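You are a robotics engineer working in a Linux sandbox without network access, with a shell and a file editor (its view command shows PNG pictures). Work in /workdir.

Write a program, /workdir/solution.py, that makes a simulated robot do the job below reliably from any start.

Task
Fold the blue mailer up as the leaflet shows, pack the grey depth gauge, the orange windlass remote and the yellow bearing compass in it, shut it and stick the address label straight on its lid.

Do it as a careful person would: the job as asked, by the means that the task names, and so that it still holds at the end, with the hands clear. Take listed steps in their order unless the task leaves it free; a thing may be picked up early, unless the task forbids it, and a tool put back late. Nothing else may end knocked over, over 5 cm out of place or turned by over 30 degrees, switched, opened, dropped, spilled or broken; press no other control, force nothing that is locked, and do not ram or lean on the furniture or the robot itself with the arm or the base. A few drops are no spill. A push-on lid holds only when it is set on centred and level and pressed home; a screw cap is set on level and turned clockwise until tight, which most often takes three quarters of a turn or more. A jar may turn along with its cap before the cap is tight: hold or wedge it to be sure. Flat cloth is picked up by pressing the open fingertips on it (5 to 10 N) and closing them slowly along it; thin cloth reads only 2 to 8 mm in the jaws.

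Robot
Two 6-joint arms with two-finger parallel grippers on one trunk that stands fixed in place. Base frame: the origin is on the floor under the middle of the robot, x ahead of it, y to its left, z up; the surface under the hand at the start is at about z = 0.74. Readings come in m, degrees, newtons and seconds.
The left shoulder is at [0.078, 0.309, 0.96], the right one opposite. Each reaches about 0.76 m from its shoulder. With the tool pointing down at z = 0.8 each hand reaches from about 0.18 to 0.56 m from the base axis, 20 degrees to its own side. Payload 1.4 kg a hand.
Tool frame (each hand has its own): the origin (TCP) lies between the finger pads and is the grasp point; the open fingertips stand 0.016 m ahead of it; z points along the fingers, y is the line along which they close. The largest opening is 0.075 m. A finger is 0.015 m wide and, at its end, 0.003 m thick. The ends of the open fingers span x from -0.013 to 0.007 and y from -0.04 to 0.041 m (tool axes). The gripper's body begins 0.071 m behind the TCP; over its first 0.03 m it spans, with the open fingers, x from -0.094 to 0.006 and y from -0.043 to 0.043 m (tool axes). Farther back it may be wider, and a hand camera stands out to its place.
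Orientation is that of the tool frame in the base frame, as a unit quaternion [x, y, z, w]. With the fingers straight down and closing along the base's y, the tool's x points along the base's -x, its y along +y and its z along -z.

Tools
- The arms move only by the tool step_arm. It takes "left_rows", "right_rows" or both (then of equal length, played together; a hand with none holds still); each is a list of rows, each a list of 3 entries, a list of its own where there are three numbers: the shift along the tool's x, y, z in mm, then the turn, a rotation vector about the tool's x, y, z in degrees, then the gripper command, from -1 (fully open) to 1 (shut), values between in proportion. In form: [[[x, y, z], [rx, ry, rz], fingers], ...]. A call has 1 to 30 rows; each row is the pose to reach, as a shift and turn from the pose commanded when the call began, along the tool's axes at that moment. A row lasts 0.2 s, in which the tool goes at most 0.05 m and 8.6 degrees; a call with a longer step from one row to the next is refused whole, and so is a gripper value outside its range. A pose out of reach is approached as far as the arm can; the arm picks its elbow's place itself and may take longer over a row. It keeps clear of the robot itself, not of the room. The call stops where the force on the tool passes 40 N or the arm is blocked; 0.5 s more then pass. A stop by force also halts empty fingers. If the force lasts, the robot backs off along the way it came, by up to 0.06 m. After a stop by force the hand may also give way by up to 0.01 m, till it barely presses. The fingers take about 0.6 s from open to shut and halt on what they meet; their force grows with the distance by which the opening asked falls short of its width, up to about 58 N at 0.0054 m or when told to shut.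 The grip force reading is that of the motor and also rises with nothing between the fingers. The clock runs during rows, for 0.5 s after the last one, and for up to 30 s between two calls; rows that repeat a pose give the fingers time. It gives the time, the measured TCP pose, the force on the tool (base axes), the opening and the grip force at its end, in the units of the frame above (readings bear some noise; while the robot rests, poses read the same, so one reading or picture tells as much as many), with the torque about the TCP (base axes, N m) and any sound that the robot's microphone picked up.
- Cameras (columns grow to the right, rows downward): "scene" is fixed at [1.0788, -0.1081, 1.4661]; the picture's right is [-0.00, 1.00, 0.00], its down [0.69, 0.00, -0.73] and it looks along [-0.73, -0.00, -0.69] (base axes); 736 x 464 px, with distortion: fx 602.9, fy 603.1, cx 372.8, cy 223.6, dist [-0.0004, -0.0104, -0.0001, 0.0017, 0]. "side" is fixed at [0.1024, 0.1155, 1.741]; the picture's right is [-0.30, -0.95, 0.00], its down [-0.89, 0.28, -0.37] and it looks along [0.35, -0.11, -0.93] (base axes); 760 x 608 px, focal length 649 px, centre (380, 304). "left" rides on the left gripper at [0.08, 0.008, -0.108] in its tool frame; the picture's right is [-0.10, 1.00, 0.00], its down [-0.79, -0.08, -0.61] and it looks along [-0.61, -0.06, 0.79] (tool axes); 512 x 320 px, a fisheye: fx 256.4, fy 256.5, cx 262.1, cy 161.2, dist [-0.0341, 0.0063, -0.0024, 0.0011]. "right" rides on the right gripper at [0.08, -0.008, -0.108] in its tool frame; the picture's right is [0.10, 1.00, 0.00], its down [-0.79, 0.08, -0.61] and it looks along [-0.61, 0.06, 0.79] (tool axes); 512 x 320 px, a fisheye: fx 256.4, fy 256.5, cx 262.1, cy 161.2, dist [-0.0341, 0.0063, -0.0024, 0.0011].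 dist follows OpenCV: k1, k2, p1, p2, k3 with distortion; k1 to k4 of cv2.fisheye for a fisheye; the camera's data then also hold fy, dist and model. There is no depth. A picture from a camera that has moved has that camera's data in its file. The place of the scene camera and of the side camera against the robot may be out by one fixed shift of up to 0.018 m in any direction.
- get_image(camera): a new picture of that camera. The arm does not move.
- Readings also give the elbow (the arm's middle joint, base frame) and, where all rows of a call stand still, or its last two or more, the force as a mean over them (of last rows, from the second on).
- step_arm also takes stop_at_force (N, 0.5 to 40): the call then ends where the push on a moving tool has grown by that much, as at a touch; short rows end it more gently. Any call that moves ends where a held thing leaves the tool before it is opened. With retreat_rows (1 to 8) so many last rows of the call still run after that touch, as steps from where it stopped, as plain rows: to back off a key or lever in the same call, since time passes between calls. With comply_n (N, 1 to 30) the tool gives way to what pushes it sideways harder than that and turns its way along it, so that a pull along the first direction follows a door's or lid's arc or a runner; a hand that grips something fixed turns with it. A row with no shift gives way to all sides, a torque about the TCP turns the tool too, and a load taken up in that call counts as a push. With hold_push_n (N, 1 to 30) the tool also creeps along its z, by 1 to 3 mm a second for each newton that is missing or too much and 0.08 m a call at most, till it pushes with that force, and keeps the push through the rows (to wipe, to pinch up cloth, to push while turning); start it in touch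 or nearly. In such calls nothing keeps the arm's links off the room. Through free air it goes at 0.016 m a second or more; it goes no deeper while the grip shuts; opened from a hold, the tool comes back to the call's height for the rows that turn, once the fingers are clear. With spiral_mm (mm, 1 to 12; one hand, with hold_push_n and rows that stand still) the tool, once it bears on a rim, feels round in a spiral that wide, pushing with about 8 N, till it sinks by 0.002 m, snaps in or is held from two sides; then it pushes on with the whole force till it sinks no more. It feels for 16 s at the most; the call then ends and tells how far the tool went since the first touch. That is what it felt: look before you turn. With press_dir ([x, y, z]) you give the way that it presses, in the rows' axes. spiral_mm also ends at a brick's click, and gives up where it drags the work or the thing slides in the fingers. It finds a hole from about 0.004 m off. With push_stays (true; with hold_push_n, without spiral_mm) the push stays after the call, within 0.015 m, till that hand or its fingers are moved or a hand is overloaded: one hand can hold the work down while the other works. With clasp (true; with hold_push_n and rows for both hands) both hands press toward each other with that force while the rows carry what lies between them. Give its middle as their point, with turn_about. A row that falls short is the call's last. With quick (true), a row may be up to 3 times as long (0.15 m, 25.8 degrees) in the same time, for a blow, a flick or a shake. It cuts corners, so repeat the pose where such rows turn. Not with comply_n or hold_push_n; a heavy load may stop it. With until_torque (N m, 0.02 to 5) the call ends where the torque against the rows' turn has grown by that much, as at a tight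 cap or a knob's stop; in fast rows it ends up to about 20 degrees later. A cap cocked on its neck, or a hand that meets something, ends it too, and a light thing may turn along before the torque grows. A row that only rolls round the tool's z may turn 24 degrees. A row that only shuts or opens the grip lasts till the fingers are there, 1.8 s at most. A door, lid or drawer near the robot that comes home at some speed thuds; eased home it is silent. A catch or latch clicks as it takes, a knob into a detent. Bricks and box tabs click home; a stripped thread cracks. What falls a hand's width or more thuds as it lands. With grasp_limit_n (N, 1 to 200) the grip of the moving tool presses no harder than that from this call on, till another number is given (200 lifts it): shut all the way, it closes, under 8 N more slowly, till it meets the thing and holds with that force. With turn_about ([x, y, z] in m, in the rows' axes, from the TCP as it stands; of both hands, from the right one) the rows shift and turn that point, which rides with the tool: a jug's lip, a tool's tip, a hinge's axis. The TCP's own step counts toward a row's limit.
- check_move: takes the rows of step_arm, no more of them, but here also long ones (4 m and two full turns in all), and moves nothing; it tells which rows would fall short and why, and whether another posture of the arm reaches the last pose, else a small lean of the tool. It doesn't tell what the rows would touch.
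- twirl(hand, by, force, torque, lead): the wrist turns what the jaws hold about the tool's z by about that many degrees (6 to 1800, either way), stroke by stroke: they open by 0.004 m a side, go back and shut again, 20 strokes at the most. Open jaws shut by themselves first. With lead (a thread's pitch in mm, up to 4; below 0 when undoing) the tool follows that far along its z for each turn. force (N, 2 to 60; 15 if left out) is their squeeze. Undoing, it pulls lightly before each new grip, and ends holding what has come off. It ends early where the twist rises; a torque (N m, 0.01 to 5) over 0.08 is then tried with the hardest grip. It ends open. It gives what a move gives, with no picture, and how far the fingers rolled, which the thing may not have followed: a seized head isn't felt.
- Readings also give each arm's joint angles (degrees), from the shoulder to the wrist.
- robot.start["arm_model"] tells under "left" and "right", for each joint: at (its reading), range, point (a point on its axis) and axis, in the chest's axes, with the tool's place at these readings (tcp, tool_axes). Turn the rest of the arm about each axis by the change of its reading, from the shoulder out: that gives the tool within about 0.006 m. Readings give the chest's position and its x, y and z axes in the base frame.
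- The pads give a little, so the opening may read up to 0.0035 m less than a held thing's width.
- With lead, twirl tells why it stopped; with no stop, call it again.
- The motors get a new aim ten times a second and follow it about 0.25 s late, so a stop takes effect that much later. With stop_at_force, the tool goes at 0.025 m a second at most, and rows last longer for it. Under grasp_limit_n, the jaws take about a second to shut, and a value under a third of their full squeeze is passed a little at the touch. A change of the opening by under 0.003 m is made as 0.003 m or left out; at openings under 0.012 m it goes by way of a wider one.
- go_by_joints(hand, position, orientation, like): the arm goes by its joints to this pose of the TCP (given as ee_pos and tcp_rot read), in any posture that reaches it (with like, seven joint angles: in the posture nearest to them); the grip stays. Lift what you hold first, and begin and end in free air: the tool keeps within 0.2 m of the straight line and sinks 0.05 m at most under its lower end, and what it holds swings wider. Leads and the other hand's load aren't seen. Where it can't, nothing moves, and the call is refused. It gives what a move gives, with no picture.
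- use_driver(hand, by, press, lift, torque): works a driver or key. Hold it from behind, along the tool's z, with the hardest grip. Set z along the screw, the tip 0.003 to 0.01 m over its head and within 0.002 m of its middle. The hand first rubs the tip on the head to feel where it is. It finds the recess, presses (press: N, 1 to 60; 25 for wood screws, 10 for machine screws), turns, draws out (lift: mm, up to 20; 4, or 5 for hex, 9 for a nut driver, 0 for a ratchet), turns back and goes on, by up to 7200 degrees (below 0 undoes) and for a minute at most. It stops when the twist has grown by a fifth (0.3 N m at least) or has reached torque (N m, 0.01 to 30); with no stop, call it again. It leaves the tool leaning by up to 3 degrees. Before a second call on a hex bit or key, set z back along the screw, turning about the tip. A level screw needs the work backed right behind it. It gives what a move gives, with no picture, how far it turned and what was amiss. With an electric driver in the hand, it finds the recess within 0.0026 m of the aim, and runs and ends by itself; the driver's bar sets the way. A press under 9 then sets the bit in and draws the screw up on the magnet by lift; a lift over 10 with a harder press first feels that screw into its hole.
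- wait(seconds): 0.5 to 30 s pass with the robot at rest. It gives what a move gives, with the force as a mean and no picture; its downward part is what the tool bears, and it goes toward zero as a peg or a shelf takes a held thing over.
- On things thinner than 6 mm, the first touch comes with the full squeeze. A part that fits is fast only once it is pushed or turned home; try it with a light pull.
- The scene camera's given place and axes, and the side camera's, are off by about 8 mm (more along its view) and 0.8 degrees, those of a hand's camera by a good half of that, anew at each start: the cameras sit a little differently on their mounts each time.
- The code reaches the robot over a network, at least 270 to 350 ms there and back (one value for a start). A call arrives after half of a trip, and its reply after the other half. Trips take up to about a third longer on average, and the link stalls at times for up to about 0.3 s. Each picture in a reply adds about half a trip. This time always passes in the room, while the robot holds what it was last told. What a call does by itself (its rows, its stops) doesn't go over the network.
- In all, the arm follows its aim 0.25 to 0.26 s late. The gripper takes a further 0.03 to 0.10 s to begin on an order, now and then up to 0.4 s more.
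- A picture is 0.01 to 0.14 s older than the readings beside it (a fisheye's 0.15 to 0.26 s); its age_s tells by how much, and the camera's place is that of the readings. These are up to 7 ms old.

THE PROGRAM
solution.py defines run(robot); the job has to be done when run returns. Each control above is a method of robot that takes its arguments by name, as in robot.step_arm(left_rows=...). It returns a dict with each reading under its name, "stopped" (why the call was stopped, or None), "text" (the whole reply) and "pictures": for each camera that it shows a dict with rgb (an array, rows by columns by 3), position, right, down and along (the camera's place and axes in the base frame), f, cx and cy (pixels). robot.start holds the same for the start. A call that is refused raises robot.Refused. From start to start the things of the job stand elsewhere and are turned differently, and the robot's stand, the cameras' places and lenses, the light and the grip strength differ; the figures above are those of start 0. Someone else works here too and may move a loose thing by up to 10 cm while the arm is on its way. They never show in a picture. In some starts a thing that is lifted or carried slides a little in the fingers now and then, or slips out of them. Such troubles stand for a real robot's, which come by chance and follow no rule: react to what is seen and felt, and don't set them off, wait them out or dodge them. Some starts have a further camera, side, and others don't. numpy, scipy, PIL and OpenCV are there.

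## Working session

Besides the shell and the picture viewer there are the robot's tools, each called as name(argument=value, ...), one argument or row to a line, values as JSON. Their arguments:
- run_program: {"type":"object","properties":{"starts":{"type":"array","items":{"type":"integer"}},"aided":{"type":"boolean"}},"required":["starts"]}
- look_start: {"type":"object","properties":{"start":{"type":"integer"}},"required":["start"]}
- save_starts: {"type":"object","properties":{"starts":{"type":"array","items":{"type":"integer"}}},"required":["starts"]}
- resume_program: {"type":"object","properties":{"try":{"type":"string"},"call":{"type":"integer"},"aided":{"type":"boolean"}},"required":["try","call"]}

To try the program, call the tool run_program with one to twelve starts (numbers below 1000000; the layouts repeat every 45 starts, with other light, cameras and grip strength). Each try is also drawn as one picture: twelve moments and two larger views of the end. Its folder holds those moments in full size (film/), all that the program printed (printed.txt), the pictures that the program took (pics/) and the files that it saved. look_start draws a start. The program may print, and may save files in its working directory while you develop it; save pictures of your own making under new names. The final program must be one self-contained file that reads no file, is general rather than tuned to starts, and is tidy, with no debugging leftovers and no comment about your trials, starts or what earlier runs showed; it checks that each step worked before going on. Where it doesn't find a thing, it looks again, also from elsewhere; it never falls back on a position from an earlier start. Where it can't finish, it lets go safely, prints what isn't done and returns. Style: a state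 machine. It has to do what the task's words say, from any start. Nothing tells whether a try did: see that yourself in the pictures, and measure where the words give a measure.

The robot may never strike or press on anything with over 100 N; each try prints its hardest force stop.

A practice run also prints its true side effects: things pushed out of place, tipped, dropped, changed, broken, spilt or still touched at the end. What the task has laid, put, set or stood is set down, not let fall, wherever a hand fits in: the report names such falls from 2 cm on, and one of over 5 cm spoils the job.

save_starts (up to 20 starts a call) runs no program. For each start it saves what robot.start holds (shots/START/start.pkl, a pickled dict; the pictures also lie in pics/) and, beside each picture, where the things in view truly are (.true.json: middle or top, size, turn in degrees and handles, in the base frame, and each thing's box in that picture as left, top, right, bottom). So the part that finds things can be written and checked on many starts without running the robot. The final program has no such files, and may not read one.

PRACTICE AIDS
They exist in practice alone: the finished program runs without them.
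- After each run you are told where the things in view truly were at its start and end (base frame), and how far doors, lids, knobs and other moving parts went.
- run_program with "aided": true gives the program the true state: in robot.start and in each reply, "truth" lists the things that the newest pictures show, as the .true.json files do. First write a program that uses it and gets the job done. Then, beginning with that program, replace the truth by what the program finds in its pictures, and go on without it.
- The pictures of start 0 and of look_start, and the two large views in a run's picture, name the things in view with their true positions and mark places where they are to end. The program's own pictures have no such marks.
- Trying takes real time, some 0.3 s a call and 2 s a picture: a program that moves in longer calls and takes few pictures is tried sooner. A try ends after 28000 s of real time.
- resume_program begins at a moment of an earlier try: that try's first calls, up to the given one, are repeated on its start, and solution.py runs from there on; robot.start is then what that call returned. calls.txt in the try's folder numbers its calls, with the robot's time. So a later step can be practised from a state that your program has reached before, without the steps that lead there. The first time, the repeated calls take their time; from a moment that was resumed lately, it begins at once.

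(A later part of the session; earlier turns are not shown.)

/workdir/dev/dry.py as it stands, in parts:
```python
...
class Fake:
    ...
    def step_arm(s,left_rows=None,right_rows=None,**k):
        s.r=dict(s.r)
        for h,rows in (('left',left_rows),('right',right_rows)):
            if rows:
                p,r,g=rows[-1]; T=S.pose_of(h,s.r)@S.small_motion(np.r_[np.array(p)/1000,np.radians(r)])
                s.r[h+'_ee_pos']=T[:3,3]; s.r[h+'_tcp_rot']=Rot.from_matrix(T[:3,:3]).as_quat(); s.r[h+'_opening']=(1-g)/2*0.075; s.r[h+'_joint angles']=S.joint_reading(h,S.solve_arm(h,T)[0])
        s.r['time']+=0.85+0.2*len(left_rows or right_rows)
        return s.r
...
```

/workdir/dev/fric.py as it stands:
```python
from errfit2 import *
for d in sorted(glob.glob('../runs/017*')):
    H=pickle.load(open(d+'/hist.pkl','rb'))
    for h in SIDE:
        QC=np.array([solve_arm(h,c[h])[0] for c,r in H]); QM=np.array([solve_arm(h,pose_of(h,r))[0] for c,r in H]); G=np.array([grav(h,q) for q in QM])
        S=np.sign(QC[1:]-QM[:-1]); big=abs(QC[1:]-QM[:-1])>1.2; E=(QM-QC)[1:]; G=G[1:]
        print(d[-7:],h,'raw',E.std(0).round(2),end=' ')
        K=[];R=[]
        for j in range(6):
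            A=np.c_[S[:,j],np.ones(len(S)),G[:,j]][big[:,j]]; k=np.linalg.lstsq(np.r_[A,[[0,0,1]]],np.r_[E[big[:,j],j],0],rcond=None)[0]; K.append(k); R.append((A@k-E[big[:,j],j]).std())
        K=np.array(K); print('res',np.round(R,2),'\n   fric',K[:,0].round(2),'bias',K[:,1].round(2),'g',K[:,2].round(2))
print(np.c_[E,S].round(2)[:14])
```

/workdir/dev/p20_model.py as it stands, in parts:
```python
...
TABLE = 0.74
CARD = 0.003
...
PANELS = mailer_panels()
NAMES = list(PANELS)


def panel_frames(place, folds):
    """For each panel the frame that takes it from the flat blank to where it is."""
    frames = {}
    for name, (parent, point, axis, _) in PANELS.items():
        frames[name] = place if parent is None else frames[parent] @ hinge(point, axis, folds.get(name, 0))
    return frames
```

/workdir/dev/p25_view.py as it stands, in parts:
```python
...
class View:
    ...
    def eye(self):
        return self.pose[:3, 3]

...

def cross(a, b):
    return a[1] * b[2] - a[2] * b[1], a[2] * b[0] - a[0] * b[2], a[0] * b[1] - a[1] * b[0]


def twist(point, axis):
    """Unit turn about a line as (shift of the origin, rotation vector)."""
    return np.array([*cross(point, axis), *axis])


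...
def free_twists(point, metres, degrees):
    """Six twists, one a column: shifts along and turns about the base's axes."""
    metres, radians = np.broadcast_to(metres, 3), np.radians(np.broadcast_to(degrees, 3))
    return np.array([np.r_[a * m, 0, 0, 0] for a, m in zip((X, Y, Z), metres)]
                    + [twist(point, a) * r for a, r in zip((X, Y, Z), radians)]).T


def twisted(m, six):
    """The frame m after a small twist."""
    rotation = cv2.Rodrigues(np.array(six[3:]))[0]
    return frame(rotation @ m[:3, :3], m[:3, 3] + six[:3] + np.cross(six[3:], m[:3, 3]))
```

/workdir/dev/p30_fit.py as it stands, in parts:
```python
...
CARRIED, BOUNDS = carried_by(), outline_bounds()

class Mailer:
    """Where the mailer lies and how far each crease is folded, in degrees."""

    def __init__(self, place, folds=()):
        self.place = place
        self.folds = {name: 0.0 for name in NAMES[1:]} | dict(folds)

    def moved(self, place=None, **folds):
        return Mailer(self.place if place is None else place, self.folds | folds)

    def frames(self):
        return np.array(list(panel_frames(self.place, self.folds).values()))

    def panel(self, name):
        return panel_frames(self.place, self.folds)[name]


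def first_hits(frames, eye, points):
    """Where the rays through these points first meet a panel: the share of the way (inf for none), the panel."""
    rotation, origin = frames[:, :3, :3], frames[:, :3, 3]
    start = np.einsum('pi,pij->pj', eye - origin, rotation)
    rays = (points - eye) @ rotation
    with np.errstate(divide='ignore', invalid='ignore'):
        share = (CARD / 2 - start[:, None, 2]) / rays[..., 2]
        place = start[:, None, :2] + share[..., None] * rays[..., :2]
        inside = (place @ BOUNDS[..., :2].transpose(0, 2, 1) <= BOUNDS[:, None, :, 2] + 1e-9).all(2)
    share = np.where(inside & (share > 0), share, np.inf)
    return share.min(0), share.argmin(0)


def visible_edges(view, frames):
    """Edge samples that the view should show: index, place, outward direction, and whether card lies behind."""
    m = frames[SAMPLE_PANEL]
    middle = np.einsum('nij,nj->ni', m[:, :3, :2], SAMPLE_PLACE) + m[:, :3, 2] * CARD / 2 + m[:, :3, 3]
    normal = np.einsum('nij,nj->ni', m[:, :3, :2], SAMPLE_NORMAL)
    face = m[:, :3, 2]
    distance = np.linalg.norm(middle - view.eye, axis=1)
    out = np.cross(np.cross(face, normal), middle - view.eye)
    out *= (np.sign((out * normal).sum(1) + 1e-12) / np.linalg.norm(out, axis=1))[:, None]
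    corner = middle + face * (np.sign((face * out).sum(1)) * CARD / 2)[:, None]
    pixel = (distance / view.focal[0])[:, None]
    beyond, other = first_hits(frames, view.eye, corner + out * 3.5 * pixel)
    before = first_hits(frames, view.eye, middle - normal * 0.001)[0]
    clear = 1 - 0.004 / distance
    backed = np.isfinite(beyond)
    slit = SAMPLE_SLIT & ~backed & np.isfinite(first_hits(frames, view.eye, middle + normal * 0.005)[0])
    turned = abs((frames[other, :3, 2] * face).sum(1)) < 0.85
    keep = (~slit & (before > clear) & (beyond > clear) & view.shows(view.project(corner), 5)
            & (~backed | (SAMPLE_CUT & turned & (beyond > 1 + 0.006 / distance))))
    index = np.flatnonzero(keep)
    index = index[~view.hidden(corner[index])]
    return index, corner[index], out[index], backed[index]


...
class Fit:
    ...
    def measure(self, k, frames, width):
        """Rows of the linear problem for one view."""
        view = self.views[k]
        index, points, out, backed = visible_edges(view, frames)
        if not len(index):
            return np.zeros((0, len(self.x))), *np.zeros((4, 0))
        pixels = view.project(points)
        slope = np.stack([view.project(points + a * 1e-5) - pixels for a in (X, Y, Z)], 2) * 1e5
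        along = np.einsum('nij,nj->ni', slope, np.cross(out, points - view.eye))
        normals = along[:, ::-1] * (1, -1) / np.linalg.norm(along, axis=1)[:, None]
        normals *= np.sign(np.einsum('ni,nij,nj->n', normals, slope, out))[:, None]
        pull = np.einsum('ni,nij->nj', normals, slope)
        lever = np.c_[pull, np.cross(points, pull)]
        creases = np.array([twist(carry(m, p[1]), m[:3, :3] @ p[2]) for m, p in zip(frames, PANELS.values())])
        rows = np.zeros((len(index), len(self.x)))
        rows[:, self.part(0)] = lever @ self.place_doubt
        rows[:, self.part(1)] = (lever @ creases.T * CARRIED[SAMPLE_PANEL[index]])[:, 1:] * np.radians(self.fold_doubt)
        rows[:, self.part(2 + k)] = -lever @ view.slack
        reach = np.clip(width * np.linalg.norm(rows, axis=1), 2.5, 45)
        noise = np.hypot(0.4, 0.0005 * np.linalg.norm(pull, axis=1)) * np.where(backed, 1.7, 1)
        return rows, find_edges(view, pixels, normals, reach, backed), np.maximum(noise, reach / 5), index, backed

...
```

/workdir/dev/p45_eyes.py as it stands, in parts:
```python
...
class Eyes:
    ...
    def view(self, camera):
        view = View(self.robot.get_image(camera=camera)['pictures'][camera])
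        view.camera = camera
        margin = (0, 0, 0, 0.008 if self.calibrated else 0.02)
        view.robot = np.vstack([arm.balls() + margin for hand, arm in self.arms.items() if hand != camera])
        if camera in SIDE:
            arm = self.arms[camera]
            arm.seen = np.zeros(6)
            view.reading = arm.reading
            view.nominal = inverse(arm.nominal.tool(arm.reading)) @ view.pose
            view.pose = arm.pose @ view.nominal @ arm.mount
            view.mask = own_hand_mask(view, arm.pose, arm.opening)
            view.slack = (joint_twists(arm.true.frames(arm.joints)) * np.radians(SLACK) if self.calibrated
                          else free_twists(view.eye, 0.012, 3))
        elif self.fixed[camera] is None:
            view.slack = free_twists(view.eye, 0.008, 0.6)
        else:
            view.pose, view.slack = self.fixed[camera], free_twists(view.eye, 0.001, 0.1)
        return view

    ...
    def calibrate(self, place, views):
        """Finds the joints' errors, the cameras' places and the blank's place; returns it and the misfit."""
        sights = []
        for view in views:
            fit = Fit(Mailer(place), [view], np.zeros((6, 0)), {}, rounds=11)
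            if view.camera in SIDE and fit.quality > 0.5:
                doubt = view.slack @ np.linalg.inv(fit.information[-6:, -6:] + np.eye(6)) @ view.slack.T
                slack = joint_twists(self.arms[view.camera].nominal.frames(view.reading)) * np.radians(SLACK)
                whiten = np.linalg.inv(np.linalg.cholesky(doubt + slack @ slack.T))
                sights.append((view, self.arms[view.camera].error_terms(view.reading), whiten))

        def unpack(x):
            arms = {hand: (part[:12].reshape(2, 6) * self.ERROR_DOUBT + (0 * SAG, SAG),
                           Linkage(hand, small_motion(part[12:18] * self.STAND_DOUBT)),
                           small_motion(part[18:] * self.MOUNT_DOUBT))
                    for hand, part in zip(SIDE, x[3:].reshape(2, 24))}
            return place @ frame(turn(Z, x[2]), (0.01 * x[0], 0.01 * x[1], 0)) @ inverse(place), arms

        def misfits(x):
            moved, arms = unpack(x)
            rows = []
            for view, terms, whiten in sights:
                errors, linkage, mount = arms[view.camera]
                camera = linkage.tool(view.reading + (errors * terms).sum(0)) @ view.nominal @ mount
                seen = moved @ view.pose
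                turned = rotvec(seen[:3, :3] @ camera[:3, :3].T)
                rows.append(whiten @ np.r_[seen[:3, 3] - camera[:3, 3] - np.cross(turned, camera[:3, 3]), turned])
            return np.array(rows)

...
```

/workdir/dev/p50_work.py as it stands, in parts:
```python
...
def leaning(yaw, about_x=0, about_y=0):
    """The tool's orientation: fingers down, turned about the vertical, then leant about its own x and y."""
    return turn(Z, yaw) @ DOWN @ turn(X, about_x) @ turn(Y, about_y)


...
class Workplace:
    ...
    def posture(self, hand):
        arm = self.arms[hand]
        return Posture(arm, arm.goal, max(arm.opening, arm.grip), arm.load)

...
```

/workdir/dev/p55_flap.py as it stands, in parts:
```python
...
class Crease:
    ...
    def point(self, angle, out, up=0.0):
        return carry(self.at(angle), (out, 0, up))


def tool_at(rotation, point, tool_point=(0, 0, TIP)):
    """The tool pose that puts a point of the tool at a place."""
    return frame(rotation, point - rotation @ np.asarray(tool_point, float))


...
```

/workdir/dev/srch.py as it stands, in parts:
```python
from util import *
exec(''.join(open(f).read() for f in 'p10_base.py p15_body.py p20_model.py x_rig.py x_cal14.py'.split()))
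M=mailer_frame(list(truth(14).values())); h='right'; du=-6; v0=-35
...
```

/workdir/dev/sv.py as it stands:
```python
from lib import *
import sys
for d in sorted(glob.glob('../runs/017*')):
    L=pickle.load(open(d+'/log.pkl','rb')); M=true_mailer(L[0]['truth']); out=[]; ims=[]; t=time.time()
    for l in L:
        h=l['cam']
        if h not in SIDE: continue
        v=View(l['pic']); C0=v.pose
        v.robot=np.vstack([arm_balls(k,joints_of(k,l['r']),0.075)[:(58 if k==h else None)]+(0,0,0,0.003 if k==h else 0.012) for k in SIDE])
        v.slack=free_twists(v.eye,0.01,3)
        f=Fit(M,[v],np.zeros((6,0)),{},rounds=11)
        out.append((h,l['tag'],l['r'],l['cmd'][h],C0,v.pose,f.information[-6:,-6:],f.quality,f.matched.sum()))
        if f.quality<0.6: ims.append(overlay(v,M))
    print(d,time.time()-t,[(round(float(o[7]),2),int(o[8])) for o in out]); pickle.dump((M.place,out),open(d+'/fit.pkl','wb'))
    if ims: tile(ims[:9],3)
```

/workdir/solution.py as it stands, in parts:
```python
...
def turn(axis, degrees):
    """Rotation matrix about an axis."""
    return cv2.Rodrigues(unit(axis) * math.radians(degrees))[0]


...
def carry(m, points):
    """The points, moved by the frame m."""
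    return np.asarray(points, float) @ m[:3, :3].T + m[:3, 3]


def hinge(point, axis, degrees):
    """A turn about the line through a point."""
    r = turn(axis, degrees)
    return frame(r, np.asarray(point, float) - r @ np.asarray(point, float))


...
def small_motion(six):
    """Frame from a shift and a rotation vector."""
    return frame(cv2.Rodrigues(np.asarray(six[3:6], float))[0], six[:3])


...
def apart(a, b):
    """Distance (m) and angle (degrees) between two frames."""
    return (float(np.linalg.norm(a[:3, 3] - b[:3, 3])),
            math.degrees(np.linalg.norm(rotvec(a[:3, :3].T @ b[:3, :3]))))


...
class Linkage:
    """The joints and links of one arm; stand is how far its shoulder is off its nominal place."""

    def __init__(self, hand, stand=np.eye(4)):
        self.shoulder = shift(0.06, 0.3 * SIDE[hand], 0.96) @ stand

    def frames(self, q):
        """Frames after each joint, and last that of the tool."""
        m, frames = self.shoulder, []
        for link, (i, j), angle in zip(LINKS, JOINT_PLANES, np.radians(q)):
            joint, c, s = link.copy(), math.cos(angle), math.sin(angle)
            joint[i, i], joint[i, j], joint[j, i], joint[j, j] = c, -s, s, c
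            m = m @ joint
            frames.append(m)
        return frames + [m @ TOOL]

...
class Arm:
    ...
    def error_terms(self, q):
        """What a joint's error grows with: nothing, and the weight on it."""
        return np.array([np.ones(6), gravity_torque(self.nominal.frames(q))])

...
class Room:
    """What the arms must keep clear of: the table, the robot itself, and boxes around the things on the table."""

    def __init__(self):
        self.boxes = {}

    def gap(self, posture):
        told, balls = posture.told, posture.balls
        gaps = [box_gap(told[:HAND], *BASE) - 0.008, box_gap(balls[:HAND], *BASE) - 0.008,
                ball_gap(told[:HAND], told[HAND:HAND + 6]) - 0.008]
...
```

View /workdir/v/a.png

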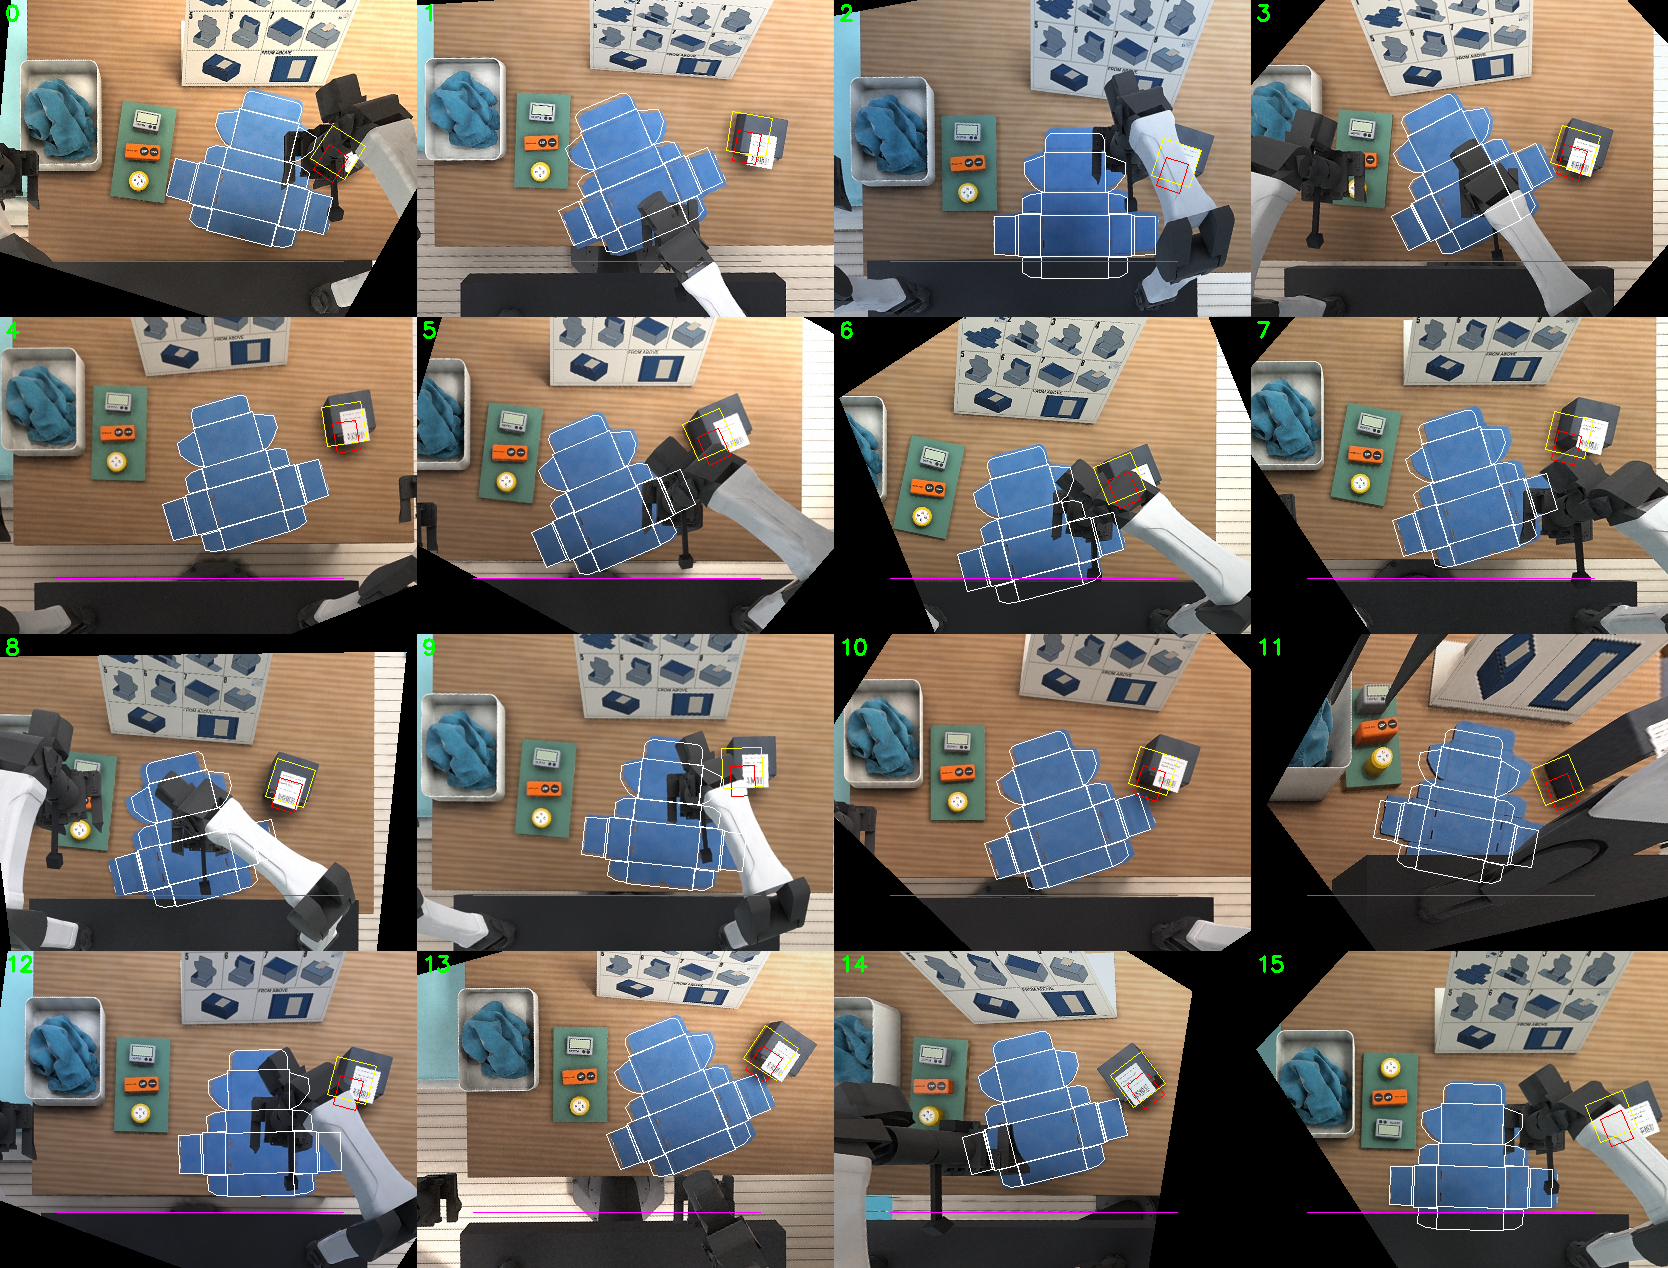

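```bash
cd /workdir/dev; mkdir -p old; mv avg.py dry.py e[1-9].py e10.py errfit*.py flatfit.py fric.py gm.py k0.py kb.py ov.py srch.py stiff.py sv.py tips.py x_cal14.py x_rig.py old/; cp p*.py old/
cat > p10_base.py <<'EOF'
import math

import cv2
import numpy as np
from scipy.optimize import least_squares
from scipy.spatial.transform import Rotation


# ---------------------------------------------------------------- rigid motions
# Most of these also take stacks of vectors, angles or frames.

X, Y, Z = np.eye(3)


def vector(*parts):
    return np.stack(np.broadcast_arrays(*parts), -1).astype(float)


def scaled(v, factor):
    return v * np.asarray(factor, float)[..., None]


def size(v):
    return np.sqrt((np.asarray(v, float) ** 2).sum(-1))


def unit(v):
    return scaled(v, 1 / np.maximum(size(v), 1e-12))


def cross(a, b):
    a, b = np.asarray(a, float), np.asarray(b, float)
    return a[..., [1, 2, 0]] * b[..., [2, 0, 1]] - a[..., [2, 0, 1]] * b[..., [1, 2, 0]]


def turn(axis, degrees):
    """Rotation matrix about an axis."""
    skew = cross(np.eye(3), unit(axis)[..., None, :])
    angle = np.radians(degrees)[..., None, None]
    return np.eye(3) + np.sin(angle) * skew + (1 - np.cos(angle)) * (skew @ skew)


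def frame(rotation=np.eye(3), position=(0, 0, 0)):
    m = np.zeros(np.broadcast_shapes(np.shape(rotation)[:-2], np.shape(position)[:-1]) + (4, 4))
    m[..., :3, :3], m[..., :3, 3], m[..., 3, 3] = rotation, position, 1
    return m


def shift(x, y, z):
    return frame(position=vector(x, y, z))


def turned(m, v):
    """The vector v, turned as the frame or rotation m is."""
    return (m[..., :3, :3] @ np.asarray(v, float)[..., None])[..., 0]


def carry(m, points):
    """The points, moved by the frame m."""
    return turned(m, points) + m[..., :3, 3]


def inverse(m):
    back = np.swapaxes(m[..., :3, :3], -1, -2)
    return frame(back, -turned(back, m[..., :3, 3]))


def hinge(point, axis, degrees):
    """A turn about the line through a point."""
    r = turn(axis, degrees)
    return frame(r, point - turned(r, point))


def rotvec(rotation):
    return Rotation.from_matrix(rotation).as_rotvec()


def small_motion(six):
    """Frame from a shift and a rotation vector."""
    return frame(turn(six[3:6], np.degrees(size(six[3:6]))), six[:3])


def apart(a, b):
    """Distance (m) and angle (degrees) between two frames."""
    cosine = ((a[..., :3, :3] * b[..., :3, :3]).sum((-1, -2)) - 1) / 2
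    return size(a[..., :3, 3] - b[..., :3, 3]), np.degrees(np.arccos(np.clip(cosine, -1, 1)))


def twist(point, axis):
    """Unit turn about a line as (shift of the origin, rotation vector)."""
    return np.concatenate(np.broadcast_arrays(cross(point, axis), axis), -1)


def free_twists(point, metres, degrees):
    """Six twists, one a column: shifts along and turns about the base's axes."""
    shifts = np.eye(3, 6) * np.broadcast_to(metres, 3)[:, None]
    return np.vstack([shifts, scaled(twist(point, np.eye(3)), np.radians(degrees))]).T


def twisted(m, six):
    """The frame m after a small twist."""
    return frame(small_motion(six)[:3, :3] @ m[:3, :3], m[:3, 3] + six[:3] + cross(six[3:], m[:3, 3]))


# ---------------------------------------------------------------- the arms

SIDE = {'left': 1, 'right': -1}
OTHER = {'left': 'right', 'right': 'left'}
UPPER_ARM, FOREARM, WRIST = 0.264, (0.245, 0.06), 0.074
TOOL = frame([[0, 0, 1], [0, 1, 0], [-1, 0, 0]], (0.1663, 0, -0.044))
LINKS = np.array([(0, 0, 0), (0.02, 0, 0), (0, 0, UPPER_ARM), (FOREARM[0], 0, FOREARM[1]), (WRIST, 0, 0), (0, 0, 0)])
JOINT_AXES = np.array([Z, Y, Y, Y, Z, X])
JOINT_LOW = np.array([-148, -88, -88, -88, -88, -118.0])
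JOINT_HIGH = np.array([148, 118, 85, 88, 88, 118.0])
OPEN, TIP = 0.075, 0.0158


class Linkage:
    """The joints and links of one arm; stand is how far its shoulder is off its nominal place."""

    def __init__(self, hand, stand=np.eye(4)):
        self.shoulder = shift(0.06, 0.3 * SIDE[hand], 0.96) @ stand

    def frames(self, q):
        """Frames after each joint, and last that of the tool."""
        joints, frames = frame(turn(JOINT_AXES, q), LINKS), [self.shoulder]
        for k in range(6):
            frames.append(frames[-1] @ joints[..., k, :, :])
        return np.stack(frames[1:] + [frames[-1] @ TOOL], -3)

    def tool(self, q):
        return self.frames(q)[..., 6, :, :]

    def solve(self, tool):
        """Joint angles for a tool pose, and how many degrees the arm keeps from being stretched out."""
        wrist = inverse(self.shoulder) @ tool @ inverse(TOOL)
        dx, dy, dz = np.moveaxis(wrist[..., :3, 3], -1, 0)
        yaw = np.arctan2(dy, dx)
        r = turn(Z, -np.degrees(yaw)) @ wrist[..., :3, :3]
        sway = np.arcsin(np.clip(r[..., 1, 0], -1, 1))
        pitch = (np.arctan2(-r[..., 2, 0], r[..., 0, 0]) + math.pi / 2) % (2 * math.pi) - math.pi / 2
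        roll = np.arctan2(-r[..., 1, 2], r[..., 1, 1])
        out, up = np.hypot(dx, dy) - 0.02 - WRIST * np.cos(pitch), dz + WRIST * np.sin(pitch)
        forearm, span = math.hypot(*FOREARM), np.hypot(out, up)
        reach = UPPER_ARM + forearm
        d = np.clip(span, 0.05, reach - 1e-6)
        lift = np.arccos((UPPER_ARM ** 2 + d * d - forearm ** 2) / (2 * UPPER_ARM * d))
        bend = np.arccos((UPPER_ARM ** 2 + forearm ** 2 - d * d) / (2 * UPPER_ARM * forearm))
        shoulder = np.arctan2(out, up) - lift
        elbow = math.pi / 2 - bend + math.atan2(FOREARM[1], FOREARM[0])
        return np.degrees(vector(yaw, shoulder, elbow, pitch - shoulder - elbow, sway, roll)), (reach - span) * 600


def joint_twists(frames):
    """[joint, twist] for the frames of a linkage."""
    return twist(frames[..., :6, :3, 3], turned(frames[..., :6, :, :], JOINT_AXES))


def joint_torques(frames, point, force):
    twists = joint_twists(frames)
    return (twists[..., :3] * force[..., None, :] + twists[..., 3:] * cross(point, force)[..., None, :]).sum(-1)


def joint_margin(q):
    return np.minimum(q - JOINT_LOW, JOINT_HIGH - q).min(-1)


def pose_of(hand, reading):
    return frame(Rotation.from_quat(reading[hand + '_tcp_rot']).as_matrix(), reading[hand + '_ee_pos'])


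def leaning(yaw, about_x=0, about_y=0):
    """The tool's orientation: fingers down, turned about the vertical, then leant about its own x and y."""
    return turn(Z, yaw) @ np.diag([-1.0, 1, -1]) @ turn(X, about_x) @ turn(Y, about_y)


def tool_at(rotation, point, tool_point=(0, 0, TIP)):
    """The tool pose that puts a point of the tool at a place."""
    return frame(rotation, point - turned(rotation, tool_point))
EOF
cat > p15_body.py <<'EOF'


# ---------------------------------------------------------------- the robot's shape, as balls (x, y, z, radius)

def row_of_balls(a, b, radius, count):
    return [(*p, radius) for p in np.linspace(a, b, count)]


def finger_balls():
    """One finger in the tool frame, its inner face at y = 0."""
    balls = []
    for z, half in ((0.014, 0.002), (0.009, 0.0022), (0.002, 0.0026), (-0.007, 0.0032), (-0.018, 0.0045),
                    (-0.03, 0.007), (-0.044, 0.01), (-0.058, 0.012)):
        heel = -0.006 - (0.016 - z) if z > -0.04 else -0.075 if z > -0.05 else -0.094
        balls += row_of_balls((0.007 - half, half, z), (heel + 1.4 * half, half, z), half,
                              2 + int((0.007 - heel) / 0.022))
    return np.array(balls)


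FINGER = finger_balls()
PALM = np.array(
    [(x, y, -0.078, 0.014) for x in (-0.082, -0.056, -0.032, -0.006) for y in (-0.031, 0, 0.031)]
    + row_of_balls((-0.044, 0, -0.105), (-0.044, 0, -0.175), 0.032, 4)
    + [(-0.083, 0, -0.102, 0.018), (0.088, 0, -0.117, 0.022)]
    + row_of_balls((0, 0, -0.125), (0.06, 0, -0.118), 0.01, 4))
SHUT_HAND = np.vstack([FINGER, FINGER * (1, -1, 1, 1), PALM])
JAW = np.r_[np.ones(len(FINGER)), -np.ones(len(FINGER)), np.zeros(len(PALM))]
ARM = ((1, np.array(row_of_balls((0, 0, 0), (0, 0, UPPER_ARM), 0.045, 6))),
       (2, np.array(row_of_balls((0.04, 0, 0.055), (0.21, 0, 0.06), 0.042, 5) + [(0.245, 0, 0.06, 0.048)])),
       (3, np.array([(0.074, 0, 0.06, 0.04), (0.035, 0, 0.05, 0.036)])))
HAND = len(SHUT_HAND)
BASE = np.array([(0.0325, 0, 0.84), (0.1325, 0.43, 0.025)])


def moved_balls(m, balls):
    centres = balls[..., :3] @ np.swapaxes(m[..., :3, :3], -1, -2) + m[..., None, :3, 3]
    return np.concatenate([centres, np.broadcast_to(balls[..., 3:], centres.shape[:-1] + (1,))], -1)


def arm_balls(frames, opening):
    """The hand and the arm in the base frame; the fingers come first."""
    hand = SHUT_HAND + scaled(JAW, opening)[..., None] * (0, 0.5, 0, 0)
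    return np.concatenate([moved_balls(frames[..., 6, :, :], hand)]
                          + [moved_balls(frames[..., k, :, :], balls) for k, balls in ARM], -2)


def ball_gap(a, b):
    """The least gap between two sets of balls."""
    a, b = a.astype(np.float32), np.swapaxes(b, -1, -2).astype(np.float32)
    squares = (a[..., :3] ** 2).sum(-1, keepdims=True) - 2 * a[..., :3] @ b[..., :3, :]
    squares += (b[..., :3, :] ** 2).sum(-2, keepdims=True)
    return ((np.sqrt(abs(squares)) - b[..., 3:, :]).min(-1) - a[..., 3]).min(-1)


def box_gaps(balls, middle, half):
    outside = abs(balls[..., :3] - middle) - half
    return size(np.maximum(outside, 0)) + np.minimum(outside.max(-1), 0) - balls[..., 3]
EOF
python3 - <<'EOF'
s=open('p25_view.py').read()
s=s[:s.index('\n\ndef cross(a, b)')]
open('p25_view.py','w').write(s)
s=open('p20_model.py').read()
s=s[:s.index('\n\ndef panel_frames')]
s=s.replace("NAMES = list(PANELS)\n","""NAMES = list(PANELS)
CREASE_POINTS, CREASE_AXES = (np.array([panel[k] for panel in PANELS.values()]) for k in (1, 2))


class Mailer:
    \"\"\"Where the mailer lies and how far each crease is folded, in degrees.\"\"\"

    def __init__(self, place, folds=()):
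        self.place = place
        self.folds = {name: 0.0 for name in NAMES[1:]} | dict(folds)

    def folded(self, folds):
        return Mailer(self.place, self.folds | folds)

    def frames(self):
        \"\"\"For each panel the frame that takes it from the flat blank to where it is.\"\"\"
        frames = [self.place]
        for name, own in zip(NAMES[1:], hinge(CREASE_POINTS[1:], CREASE_AXES[1:], list(self.folds.values()))):
            frames.append(frames[NAMES.index(PANELS[name][0])] @ own)
        return np.array(frames)

    def panel(self, name):
        return self.frames()[NAMES.index(name)]
""")
open('p20_model.py','w').write(s)
s=open('p30_fit.py').read()
a=s.index('class Mailer:'); b=s.index('def first_hits')
s=s[:a]+s[b:]
s=s.replace("creases = np.array([twist(carry(m, p[1]), m[:3, :3] @ p[2]) for m, p in zip(frames, PANELS.values())])","creases = twist(carry(frames, CREASE_POINTS), turned(frames, CREASE_AXES))")
s=s.replace("    turned = abs((frames","    askew = abs((frames").replace("SAMPLE_CUT & turned &","SAMPLE_CUT & askew &")
open('p30_fit.py','w').write(s)
EOF
cat > p40_arm.py <<'EOF'


# ---------------------------------------------------------------- moving the arms

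STIFFNESS = np.radians([80, 80, 80, 10, 10, 10.0])
FRICTION = np.array([0.16, 0.38, 0.25, 0.24, 0.26, 0.22])
SLACK = np.array([0.15, 0.15, 0.2, 0.25, 0.2, 0.25])
SAG = np.array([0, 0.05, 0.08, 0.45, 0.28, 0])
LINK_MASSES = np.array([0, 1.2, 0.98, 0.47, 0.36, 0.6])
LINK_CENTRES = np.array([(0, 0, 0), (0, 0, 0.13), (0.12, 0, 0.05), (0.06, 0, 0.05), (0.03, 0, 0), (0.08, 0, 0)])


class Setback(Exception):
    """A step did not go as it should."""


def gravity_torque(frames):
    borne = np.triu(np.ones((6, 6))) * LINK_MASSES
    centres = borne @ carry(frames[..., :6, :, :], LINK_CENTRES)
    twists = joint_twists(frames)
    return -9.81 * (twists[..., 2] * borne.sum(1) + (twists[..., 3:] * cross(centres, Z)).sum(-1))


class Step:
    """A true pose of the tool with its opening, and the force that the point `at` is to exert there.

    `card` is the mailer as it will then be, `touch` names the panels that the fingers may touch, and `told` is the
    opening asked for where it differs from the one expected.
    """

    def __init__(self, pose, opening, force=(0, 0, 0), at=None, card=None, touch=(), told=None):
        self.pose, self.opening, self.force = pose, opening, np.asarray(force, float)
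        self.at = carry(pose, (0, 0, TIP)) if at is None else at
        self.card, self.touch, self.told = card, touch, opening if told is None else told

    def yielding(self, frames):
        """How far each joint's aim has to lie beyond its place for the force."""
        return joint_torques(frames, self.at, self.force) / STIFFNESS


class Arm:
    """One arm: what it was last told, and how its readings relate to where it truly is."""

    def __init__(self, hand, reading):
        self.hand = hand
        self.nominal, self.true = Linkage(hand), Linkage(hand)
        self.read(reading)
        self.aim, self.grip = self.reading.copy(), self.opening
        self.errors = np.array([np.zeros(6), SAG])
        self.mount = np.eye(4)
        self.seen, self.trim, self.heading, self.load = np.zeros((4, 6))
        self.goal = self.reading.copy()

    def read(self, reading):
        self.reading = self.nominal.solve(pose_of(self.hand, reading))[0]
        self.opening = reading[self.hand + '_opening']
        self.squeeze = reading[self.hand + '_grasp_force']
        self.force = np.array(reading[self.hand + '_ft_force'])

    def error(self, q):
        """How far the joints truly are from these readings: by a fixed amount, and by the weight on each."""
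        return self.errors[0] + self.errors[1] * gravity_torque(self.nominal.frames(q)) + self.seen

    def joints_at(self, q):
        return q + self.error(q)

    def reading_at(self, joints):
        return joints - self.error(joints - self.errors[0])

    @property
    def joints(self):
        return self.joints_at(self.reading)

    @property
    def pose(self):
        return self.true.tool(self.joints)

    @property
    def meant(self):
        """The true pose that the arm was last sent to."""
        return self.true.tool(self.joints_at(self.goal))

    def row(self, goal, load, opening):
        """The aim that brings the joints to goal against their friction and a load."""
        self.heading = np.where(abs(goal - self.goal) > 0.02, np.sign(goal - self.goal), self.heading)
        self.goal, self.load = goal, load
        return np.clip(goal + load + self.trim + FRICTION * self.heading, JOINT_LOW + 0.3, JOINT_HIGH - 0.3), opening

    def resync(self):
        self.aim, self.goal = self.reading.copy(), self.reading.copy()
        self.heading, self.load = np.zeros((2, 6))


class Motion:
    """Plays steps on the robot and keeps both arms' state."""

    def __init__(self, robot):
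        self.robot, self.reply = robot, robot.start
        self.arms = {hand: Arm(hand, robot.start) for hand in SIDE}

    def take(self, reply):
        self.reply = reply
        for arm in self.arms.values():
            arm.read(reply)

    def wait(self, seconds):
        self.take(self.robot.wait(seconds=seconds))

    def rows_for(self, paths, speed, rate):
        rows, shares = {hand: [] for hand in paths}, np.linspace(0, 1, 5)[:, None]
        for k in range(max(len(path) for path in paths.values())):
            legs, count = {}, 1
            for hand, path in paths.items():
                arm, step = self.arms[hand], path[min(k, len(path) - 1)]
                joints = arm.true.solve(step.pose)[0]
                goal, load = arm.reading_at(joints), step.yielding(arm.true.frames(joints))
                legs[hand] = (arm.goal, goal, arm.load, load, step.told)
                for extra, most, most_turn in ((0, speed, rate), (1, 0.035, 6.5)):
                    poses = arm.nominal.tool((arm.goal + extra * arm.load) * (1 - shares) + (goal + extra * load) * shares)
                    way, angle = 4 * np.max(apart(poses[:-1], poses[1:]), axis=1)
                    count = max(count, math.ceil(max(way / most, angle / most_turn) - 0.01))
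            for hand, (a, b, load_a, load_b, opening) in legs.items():
                for t in np.arange(1, count + 1) / count:
                    rows[hand].append(self.arms[hand].row(a + t * (b - a), load_a + t * (load_b - load_a), opening))
        return rows

    def play(self, paths, speed=0.03, rate=6.5, **options):
        """Goes through the steps of one or both hands; speed (m) and rate (degrees) are the most for one row."""
        rows = self.rows_for(paths, speed, rate)
        for k in range(0, len(next(iter(rows.values()))), 30):
            call = {}
            for hand, aims in rows.items():
                arm = self.arms[hand]
                back = inverse(arm.nominal.tool(arm.aim))
                moves = [(back @ arm.nominal.tool(q), opening) for q, opening in aims[k:k + 30]]
                call[hand + '_rows'] = [[(m[:3, 3] * 1000).tolist(), np.degrees(rotvec(m[:3, :3])).tolist(),
                                         float(np.clip(1 - 2 * opening / OPEN, -1, 1))] for m, opening in moves]
                arm.aim, arm.grip = aims[k:k + 30][-1]
            self.take(self.robot.step_arm(**call, **options))
            short = 'out of reach' in self.reply['text']
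            if self.reply['stopped'] or short:
                for hand in rows:
                    self.arms[hand].resync()
                raise Setback(self.reply['stopped'] or 'the arm fell short of a pose')

    def move(self, hand, steps, **options):
        self.play({hand: steps if isinstance(steps, list) else [steps]}, **options)

    def settle(self, hands, within=0.0012):
        """In free air: takes up what the joints still lack of their goal."""
        for attempt in range(3):
            paths = {}
            for hand in hands:
                arm = self.arms[hand]
                pose, (way, angle) = arm.meant, apart(arm.pose, arm.meant)
                lack = arm.goal - arm.reading
                if way > within or angle > 0.6:
                    arm.trim = np.clip(arm.trim + 0.8 * lack, -2, 2)
                    arm.goal = np.where(abs(lack) > 0.08, arm.reading, arm.goal)
                    paths[hand] = [Step(pose, arm.grip)]
            if not paths:
                return
            self.play(paths)
EOF
cat > p42_room.py <<'EOF'


# ---------------------------------------------------------------- keeping clear
# Margins are scaled so that 0 is a touch or a limit and 1 is comfortable.

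BERTH = np.r_[np.clip(0.25 * (TIP - SHUT_HAND[:, 2]), 0.004, 0.012), np.full(sum(len(b) for _, b in ARM), 0.015)]
FINGERS, FINGERTIPS = np.flatnonzero(JAW), np.flatnonzero(SHUT_HAND[:, 2] > 0.005)


def panel_gaps(balls, frames, far=0.025):
    """[..., ball, panel]: the gap between the two, up to far."""
    flat = balls.reshape(-1, 4)
    normals = frames[:, :3, 2]
    heights = abs(flat[:, :3] @ normals.T - (normals * frames[:, :3, 3]).sum(1) - CARD / 2) - CARD / 2
    gaps = np.full(heights.shape, far)
    for k, (m, bounds) in enumerate(zip(frames, BOUNDS)):
        near = np.flatnonzero(heights[:, k] - flat[:, 3] < far)
        beside = ((flat[near, :3] - m[:3, 3]) @ (m[:3, :2] @ bounds[:, :2].T) - bounds[:, 2]).max(1)
        gaps[near, k] = np.minimum(np.hypot(np.maximum(beside, 0), np.maximum(heights[near, k], 0)) - flat[near, 3], far)
    return gaps.reshape(balls.shape[:-1] + (len(frames),))


class Posture:
    """An arm at some true joint angles: where it is, and where the robot's own guard takes it to be."""

    def __init__(self, arm, joints, opening, load=0, held=None):
        aim = arm.reading_at(joints) + load
        frames = arm.true.frames(joints)
        self.margin = (joint_margin(aim) - 1.5) / 10
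        self.balls, self.told = arm_balls(frames, opening), arm_balls(arm.nominal.frames(aim), opening)
        self.held = None if held is None else moved_balls(frames[..., 6, :, :], held)

    def margin_to(self, other):
        gap = np.minimum(ball_gap(self.balls, other.balls) - 0.002, ball_gap(self.told, other.told) - 0.007)
        if self.held is not None:
            gap = np.minimum(gap, ball_gap(self.held, other.balls))
        return gap / 0.015


class Room:
    """What the arms must keep clear of: the table, the robot itself, and boxes around the things on the table."""

    def __init__(self):
        self.boxes = {}

    def add(self, name, place, half):
        self.boxes[name] = (inverse(place), np.array(half))

    def gaps(self, balls):
        gaps = box_gaps(balls, *BASE)
        for back, half in self.boxes.values():
            gaps = np.minimum(gaps, box_gaps(moved_balls(back, balls), 0, half))
        return gaps

    def margins(self, posture, card, other, touch=()):
        """[..., 6]: margins to the joints' ends, the robot, the other arm, the things, the table and the card."""
        balls, told = posture.balls, posture.told[..., :HAND, :]
        own = np.minimum(box_gaps(told, *BASE).min(-1), ball_gap(told, posture.told[..., HAND:HAND + 6, :])) - 0.007
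        things = ((self.gaps(balls) - 0.002) / BERTH).min(-1)
        table, panels = balls[..., 2] - balls[..., 3] - TABLE, panel_gaps(balls, card)
        if touch:
            table[..., FINGERTIPS] = panels[..., FINGERTIPS, :] = 1
            for name in touch:
                panels[..., FINGERS, NAMES.index(name)] = 1
        table, panels = (table / BERTH).min(-1), (panels.min(-1) / BERTH).min(-1)
        if posture.held is not None:
            held = posture.held
            things = np.minimum(things, self.gaps(held).min(-1) / 0.012)
            table = np.minimum(table, (held[..., 2] - held[..., 3] - TABLE).min(-1) / 0.012)
            panels = np.minimum(panels, panel_gaps(held, card).min((-1, -2)) / 0.012)
        return vector(posture.margin, own / 0.012, 2 if other is None else posture.margin_to(other), things, table, panels)

    def route(self, arm, end, opening, card, other, held=None):
        """True joint angles to go through from where the arm is to end, or None."""
        def margin(joints):
            return self.margins(Posture(arm, joints, opening, held=held), card, other)[..., 1:].min(-1)

        ends = np.array([arm.joints_at(arm.goal), end])
        end_poses, end_margins = arm.true.tool(ends), margin(ends) - 0.15

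        def clear(a, b):
            joints = np.linspace(a, b, int(abs(b - a).sum() / 2.5) + 3)
            way, angle = apart(arm.true.tool(joints)[:, None], end_poses)
            return (margin(joints) > np.minimum((end_margins + 12 * way + 0.01 * angle).min(1), 1.3)).all()

        if clear(*ends):
            return [end]
        random = np.random.default_rng(0)
        trees = [[[ends[0]]], [[end]]]
        for attempt in range(400):
            own, facing = trees[attempt % 2], trees[1 - attempt % 2]
            branch = own[int(random.random() ** 2 * len(own))]
            pose = arm.true.tool(branch[-1])
            way = unit(random.normal(size=3) * min(1.0, attempt / 20) + Z - pose[:3, 2]) * random.uniform(0.03, 0.2)
            joints, stretch = arm.true.solve(shift(*way) @ pose)
            if len(branch) > 1:
                joints[3:] += random.random() ** 2 * (facing[0][0] - joints)[3:]
            joints = np.clip(joints, JOINT_LOW + 10, JOINT_HIGH - 10)
            if stretch < 3 or not clear(branch[-1], joints):
                continue
            own.append(branch + [joints])
            for far in sorted(facing, key=lambda b: abs(b[-1] - joints).sum())[:3]:
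                if clear(joints, far[-1]):
                    path = own[-1] + far[::-1]
                    return (path[::-1] if attempt % 2 else path)[1:]
        return None


def optimise(rate, low, high, random, count=240, rounds=5):
    """The best of many tries within the bounds; rate gives the score of each row of a stack of them."""
    low, high = np.array(low, float), np.array(high, float)
    tries = random.uniform(low, high, (2 * count, len(low)))
    scores = rate(tries)
    for k in range(rounds):
        best = np.argsort(-scores)[:max(4, 30 >> k)]
        noise = random.normal(size=(count, len(low))) * (high - low) * 0.16 * 0.65 ** k
        new = np.clip(tries[random.choice(best, count)] + noise * (random.random(noise.shape) < 0.7), low, high)
        tries, scores = np.vstack([tries[best], new]), np.r_[scores[best], rate(new)]
    return tries[scores.argmax()], scores.max()
EOF
python3 - <<'EOF'
s=open('p45_eyes.py').read()
s=s.replace("view.robot = np.vstack([arm.balls() + margin for hand, arm in self.arms.items() if hand != camera])","view.robot = np.vstack([arm_balls(arm.true.frames(arm.joints), arm.opening) + margin\n                                for hand, arm in self.arms.items() if hand != camera])")
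s=s.replace("joint_twists(arm.true.frames(arm.joints)) *","joint_twists(arm.true.frames(arm.joints)).T *")
s=s.replace("""                slack = joint_twists(self.arms[view.camera].nominal.frames(view.reading)) * np.radians(SLACK)
""","""                frames = self.arms[view.camera].nominal.frames(view.reading)
                slack = joint_twists(frames).T * np.radians(SLACK)
""")
s=s.replace("self.arms[view.camera].error_terms(view.reading)","np.array([np.ones(6), gravity_torque(frames)])")
s=s.replace("turned = rotvec(seen","off = rotvec(seen").replace("np.cross(turned, camera[:3, 3]), turned]","cross(off, camera[:3, 3]), off]")
open('p45_eyes.py','w').write(s)
EOF
grep -n "np.cross\|np.linalg.norm" p*.py | wc -l
```

```text
12
```

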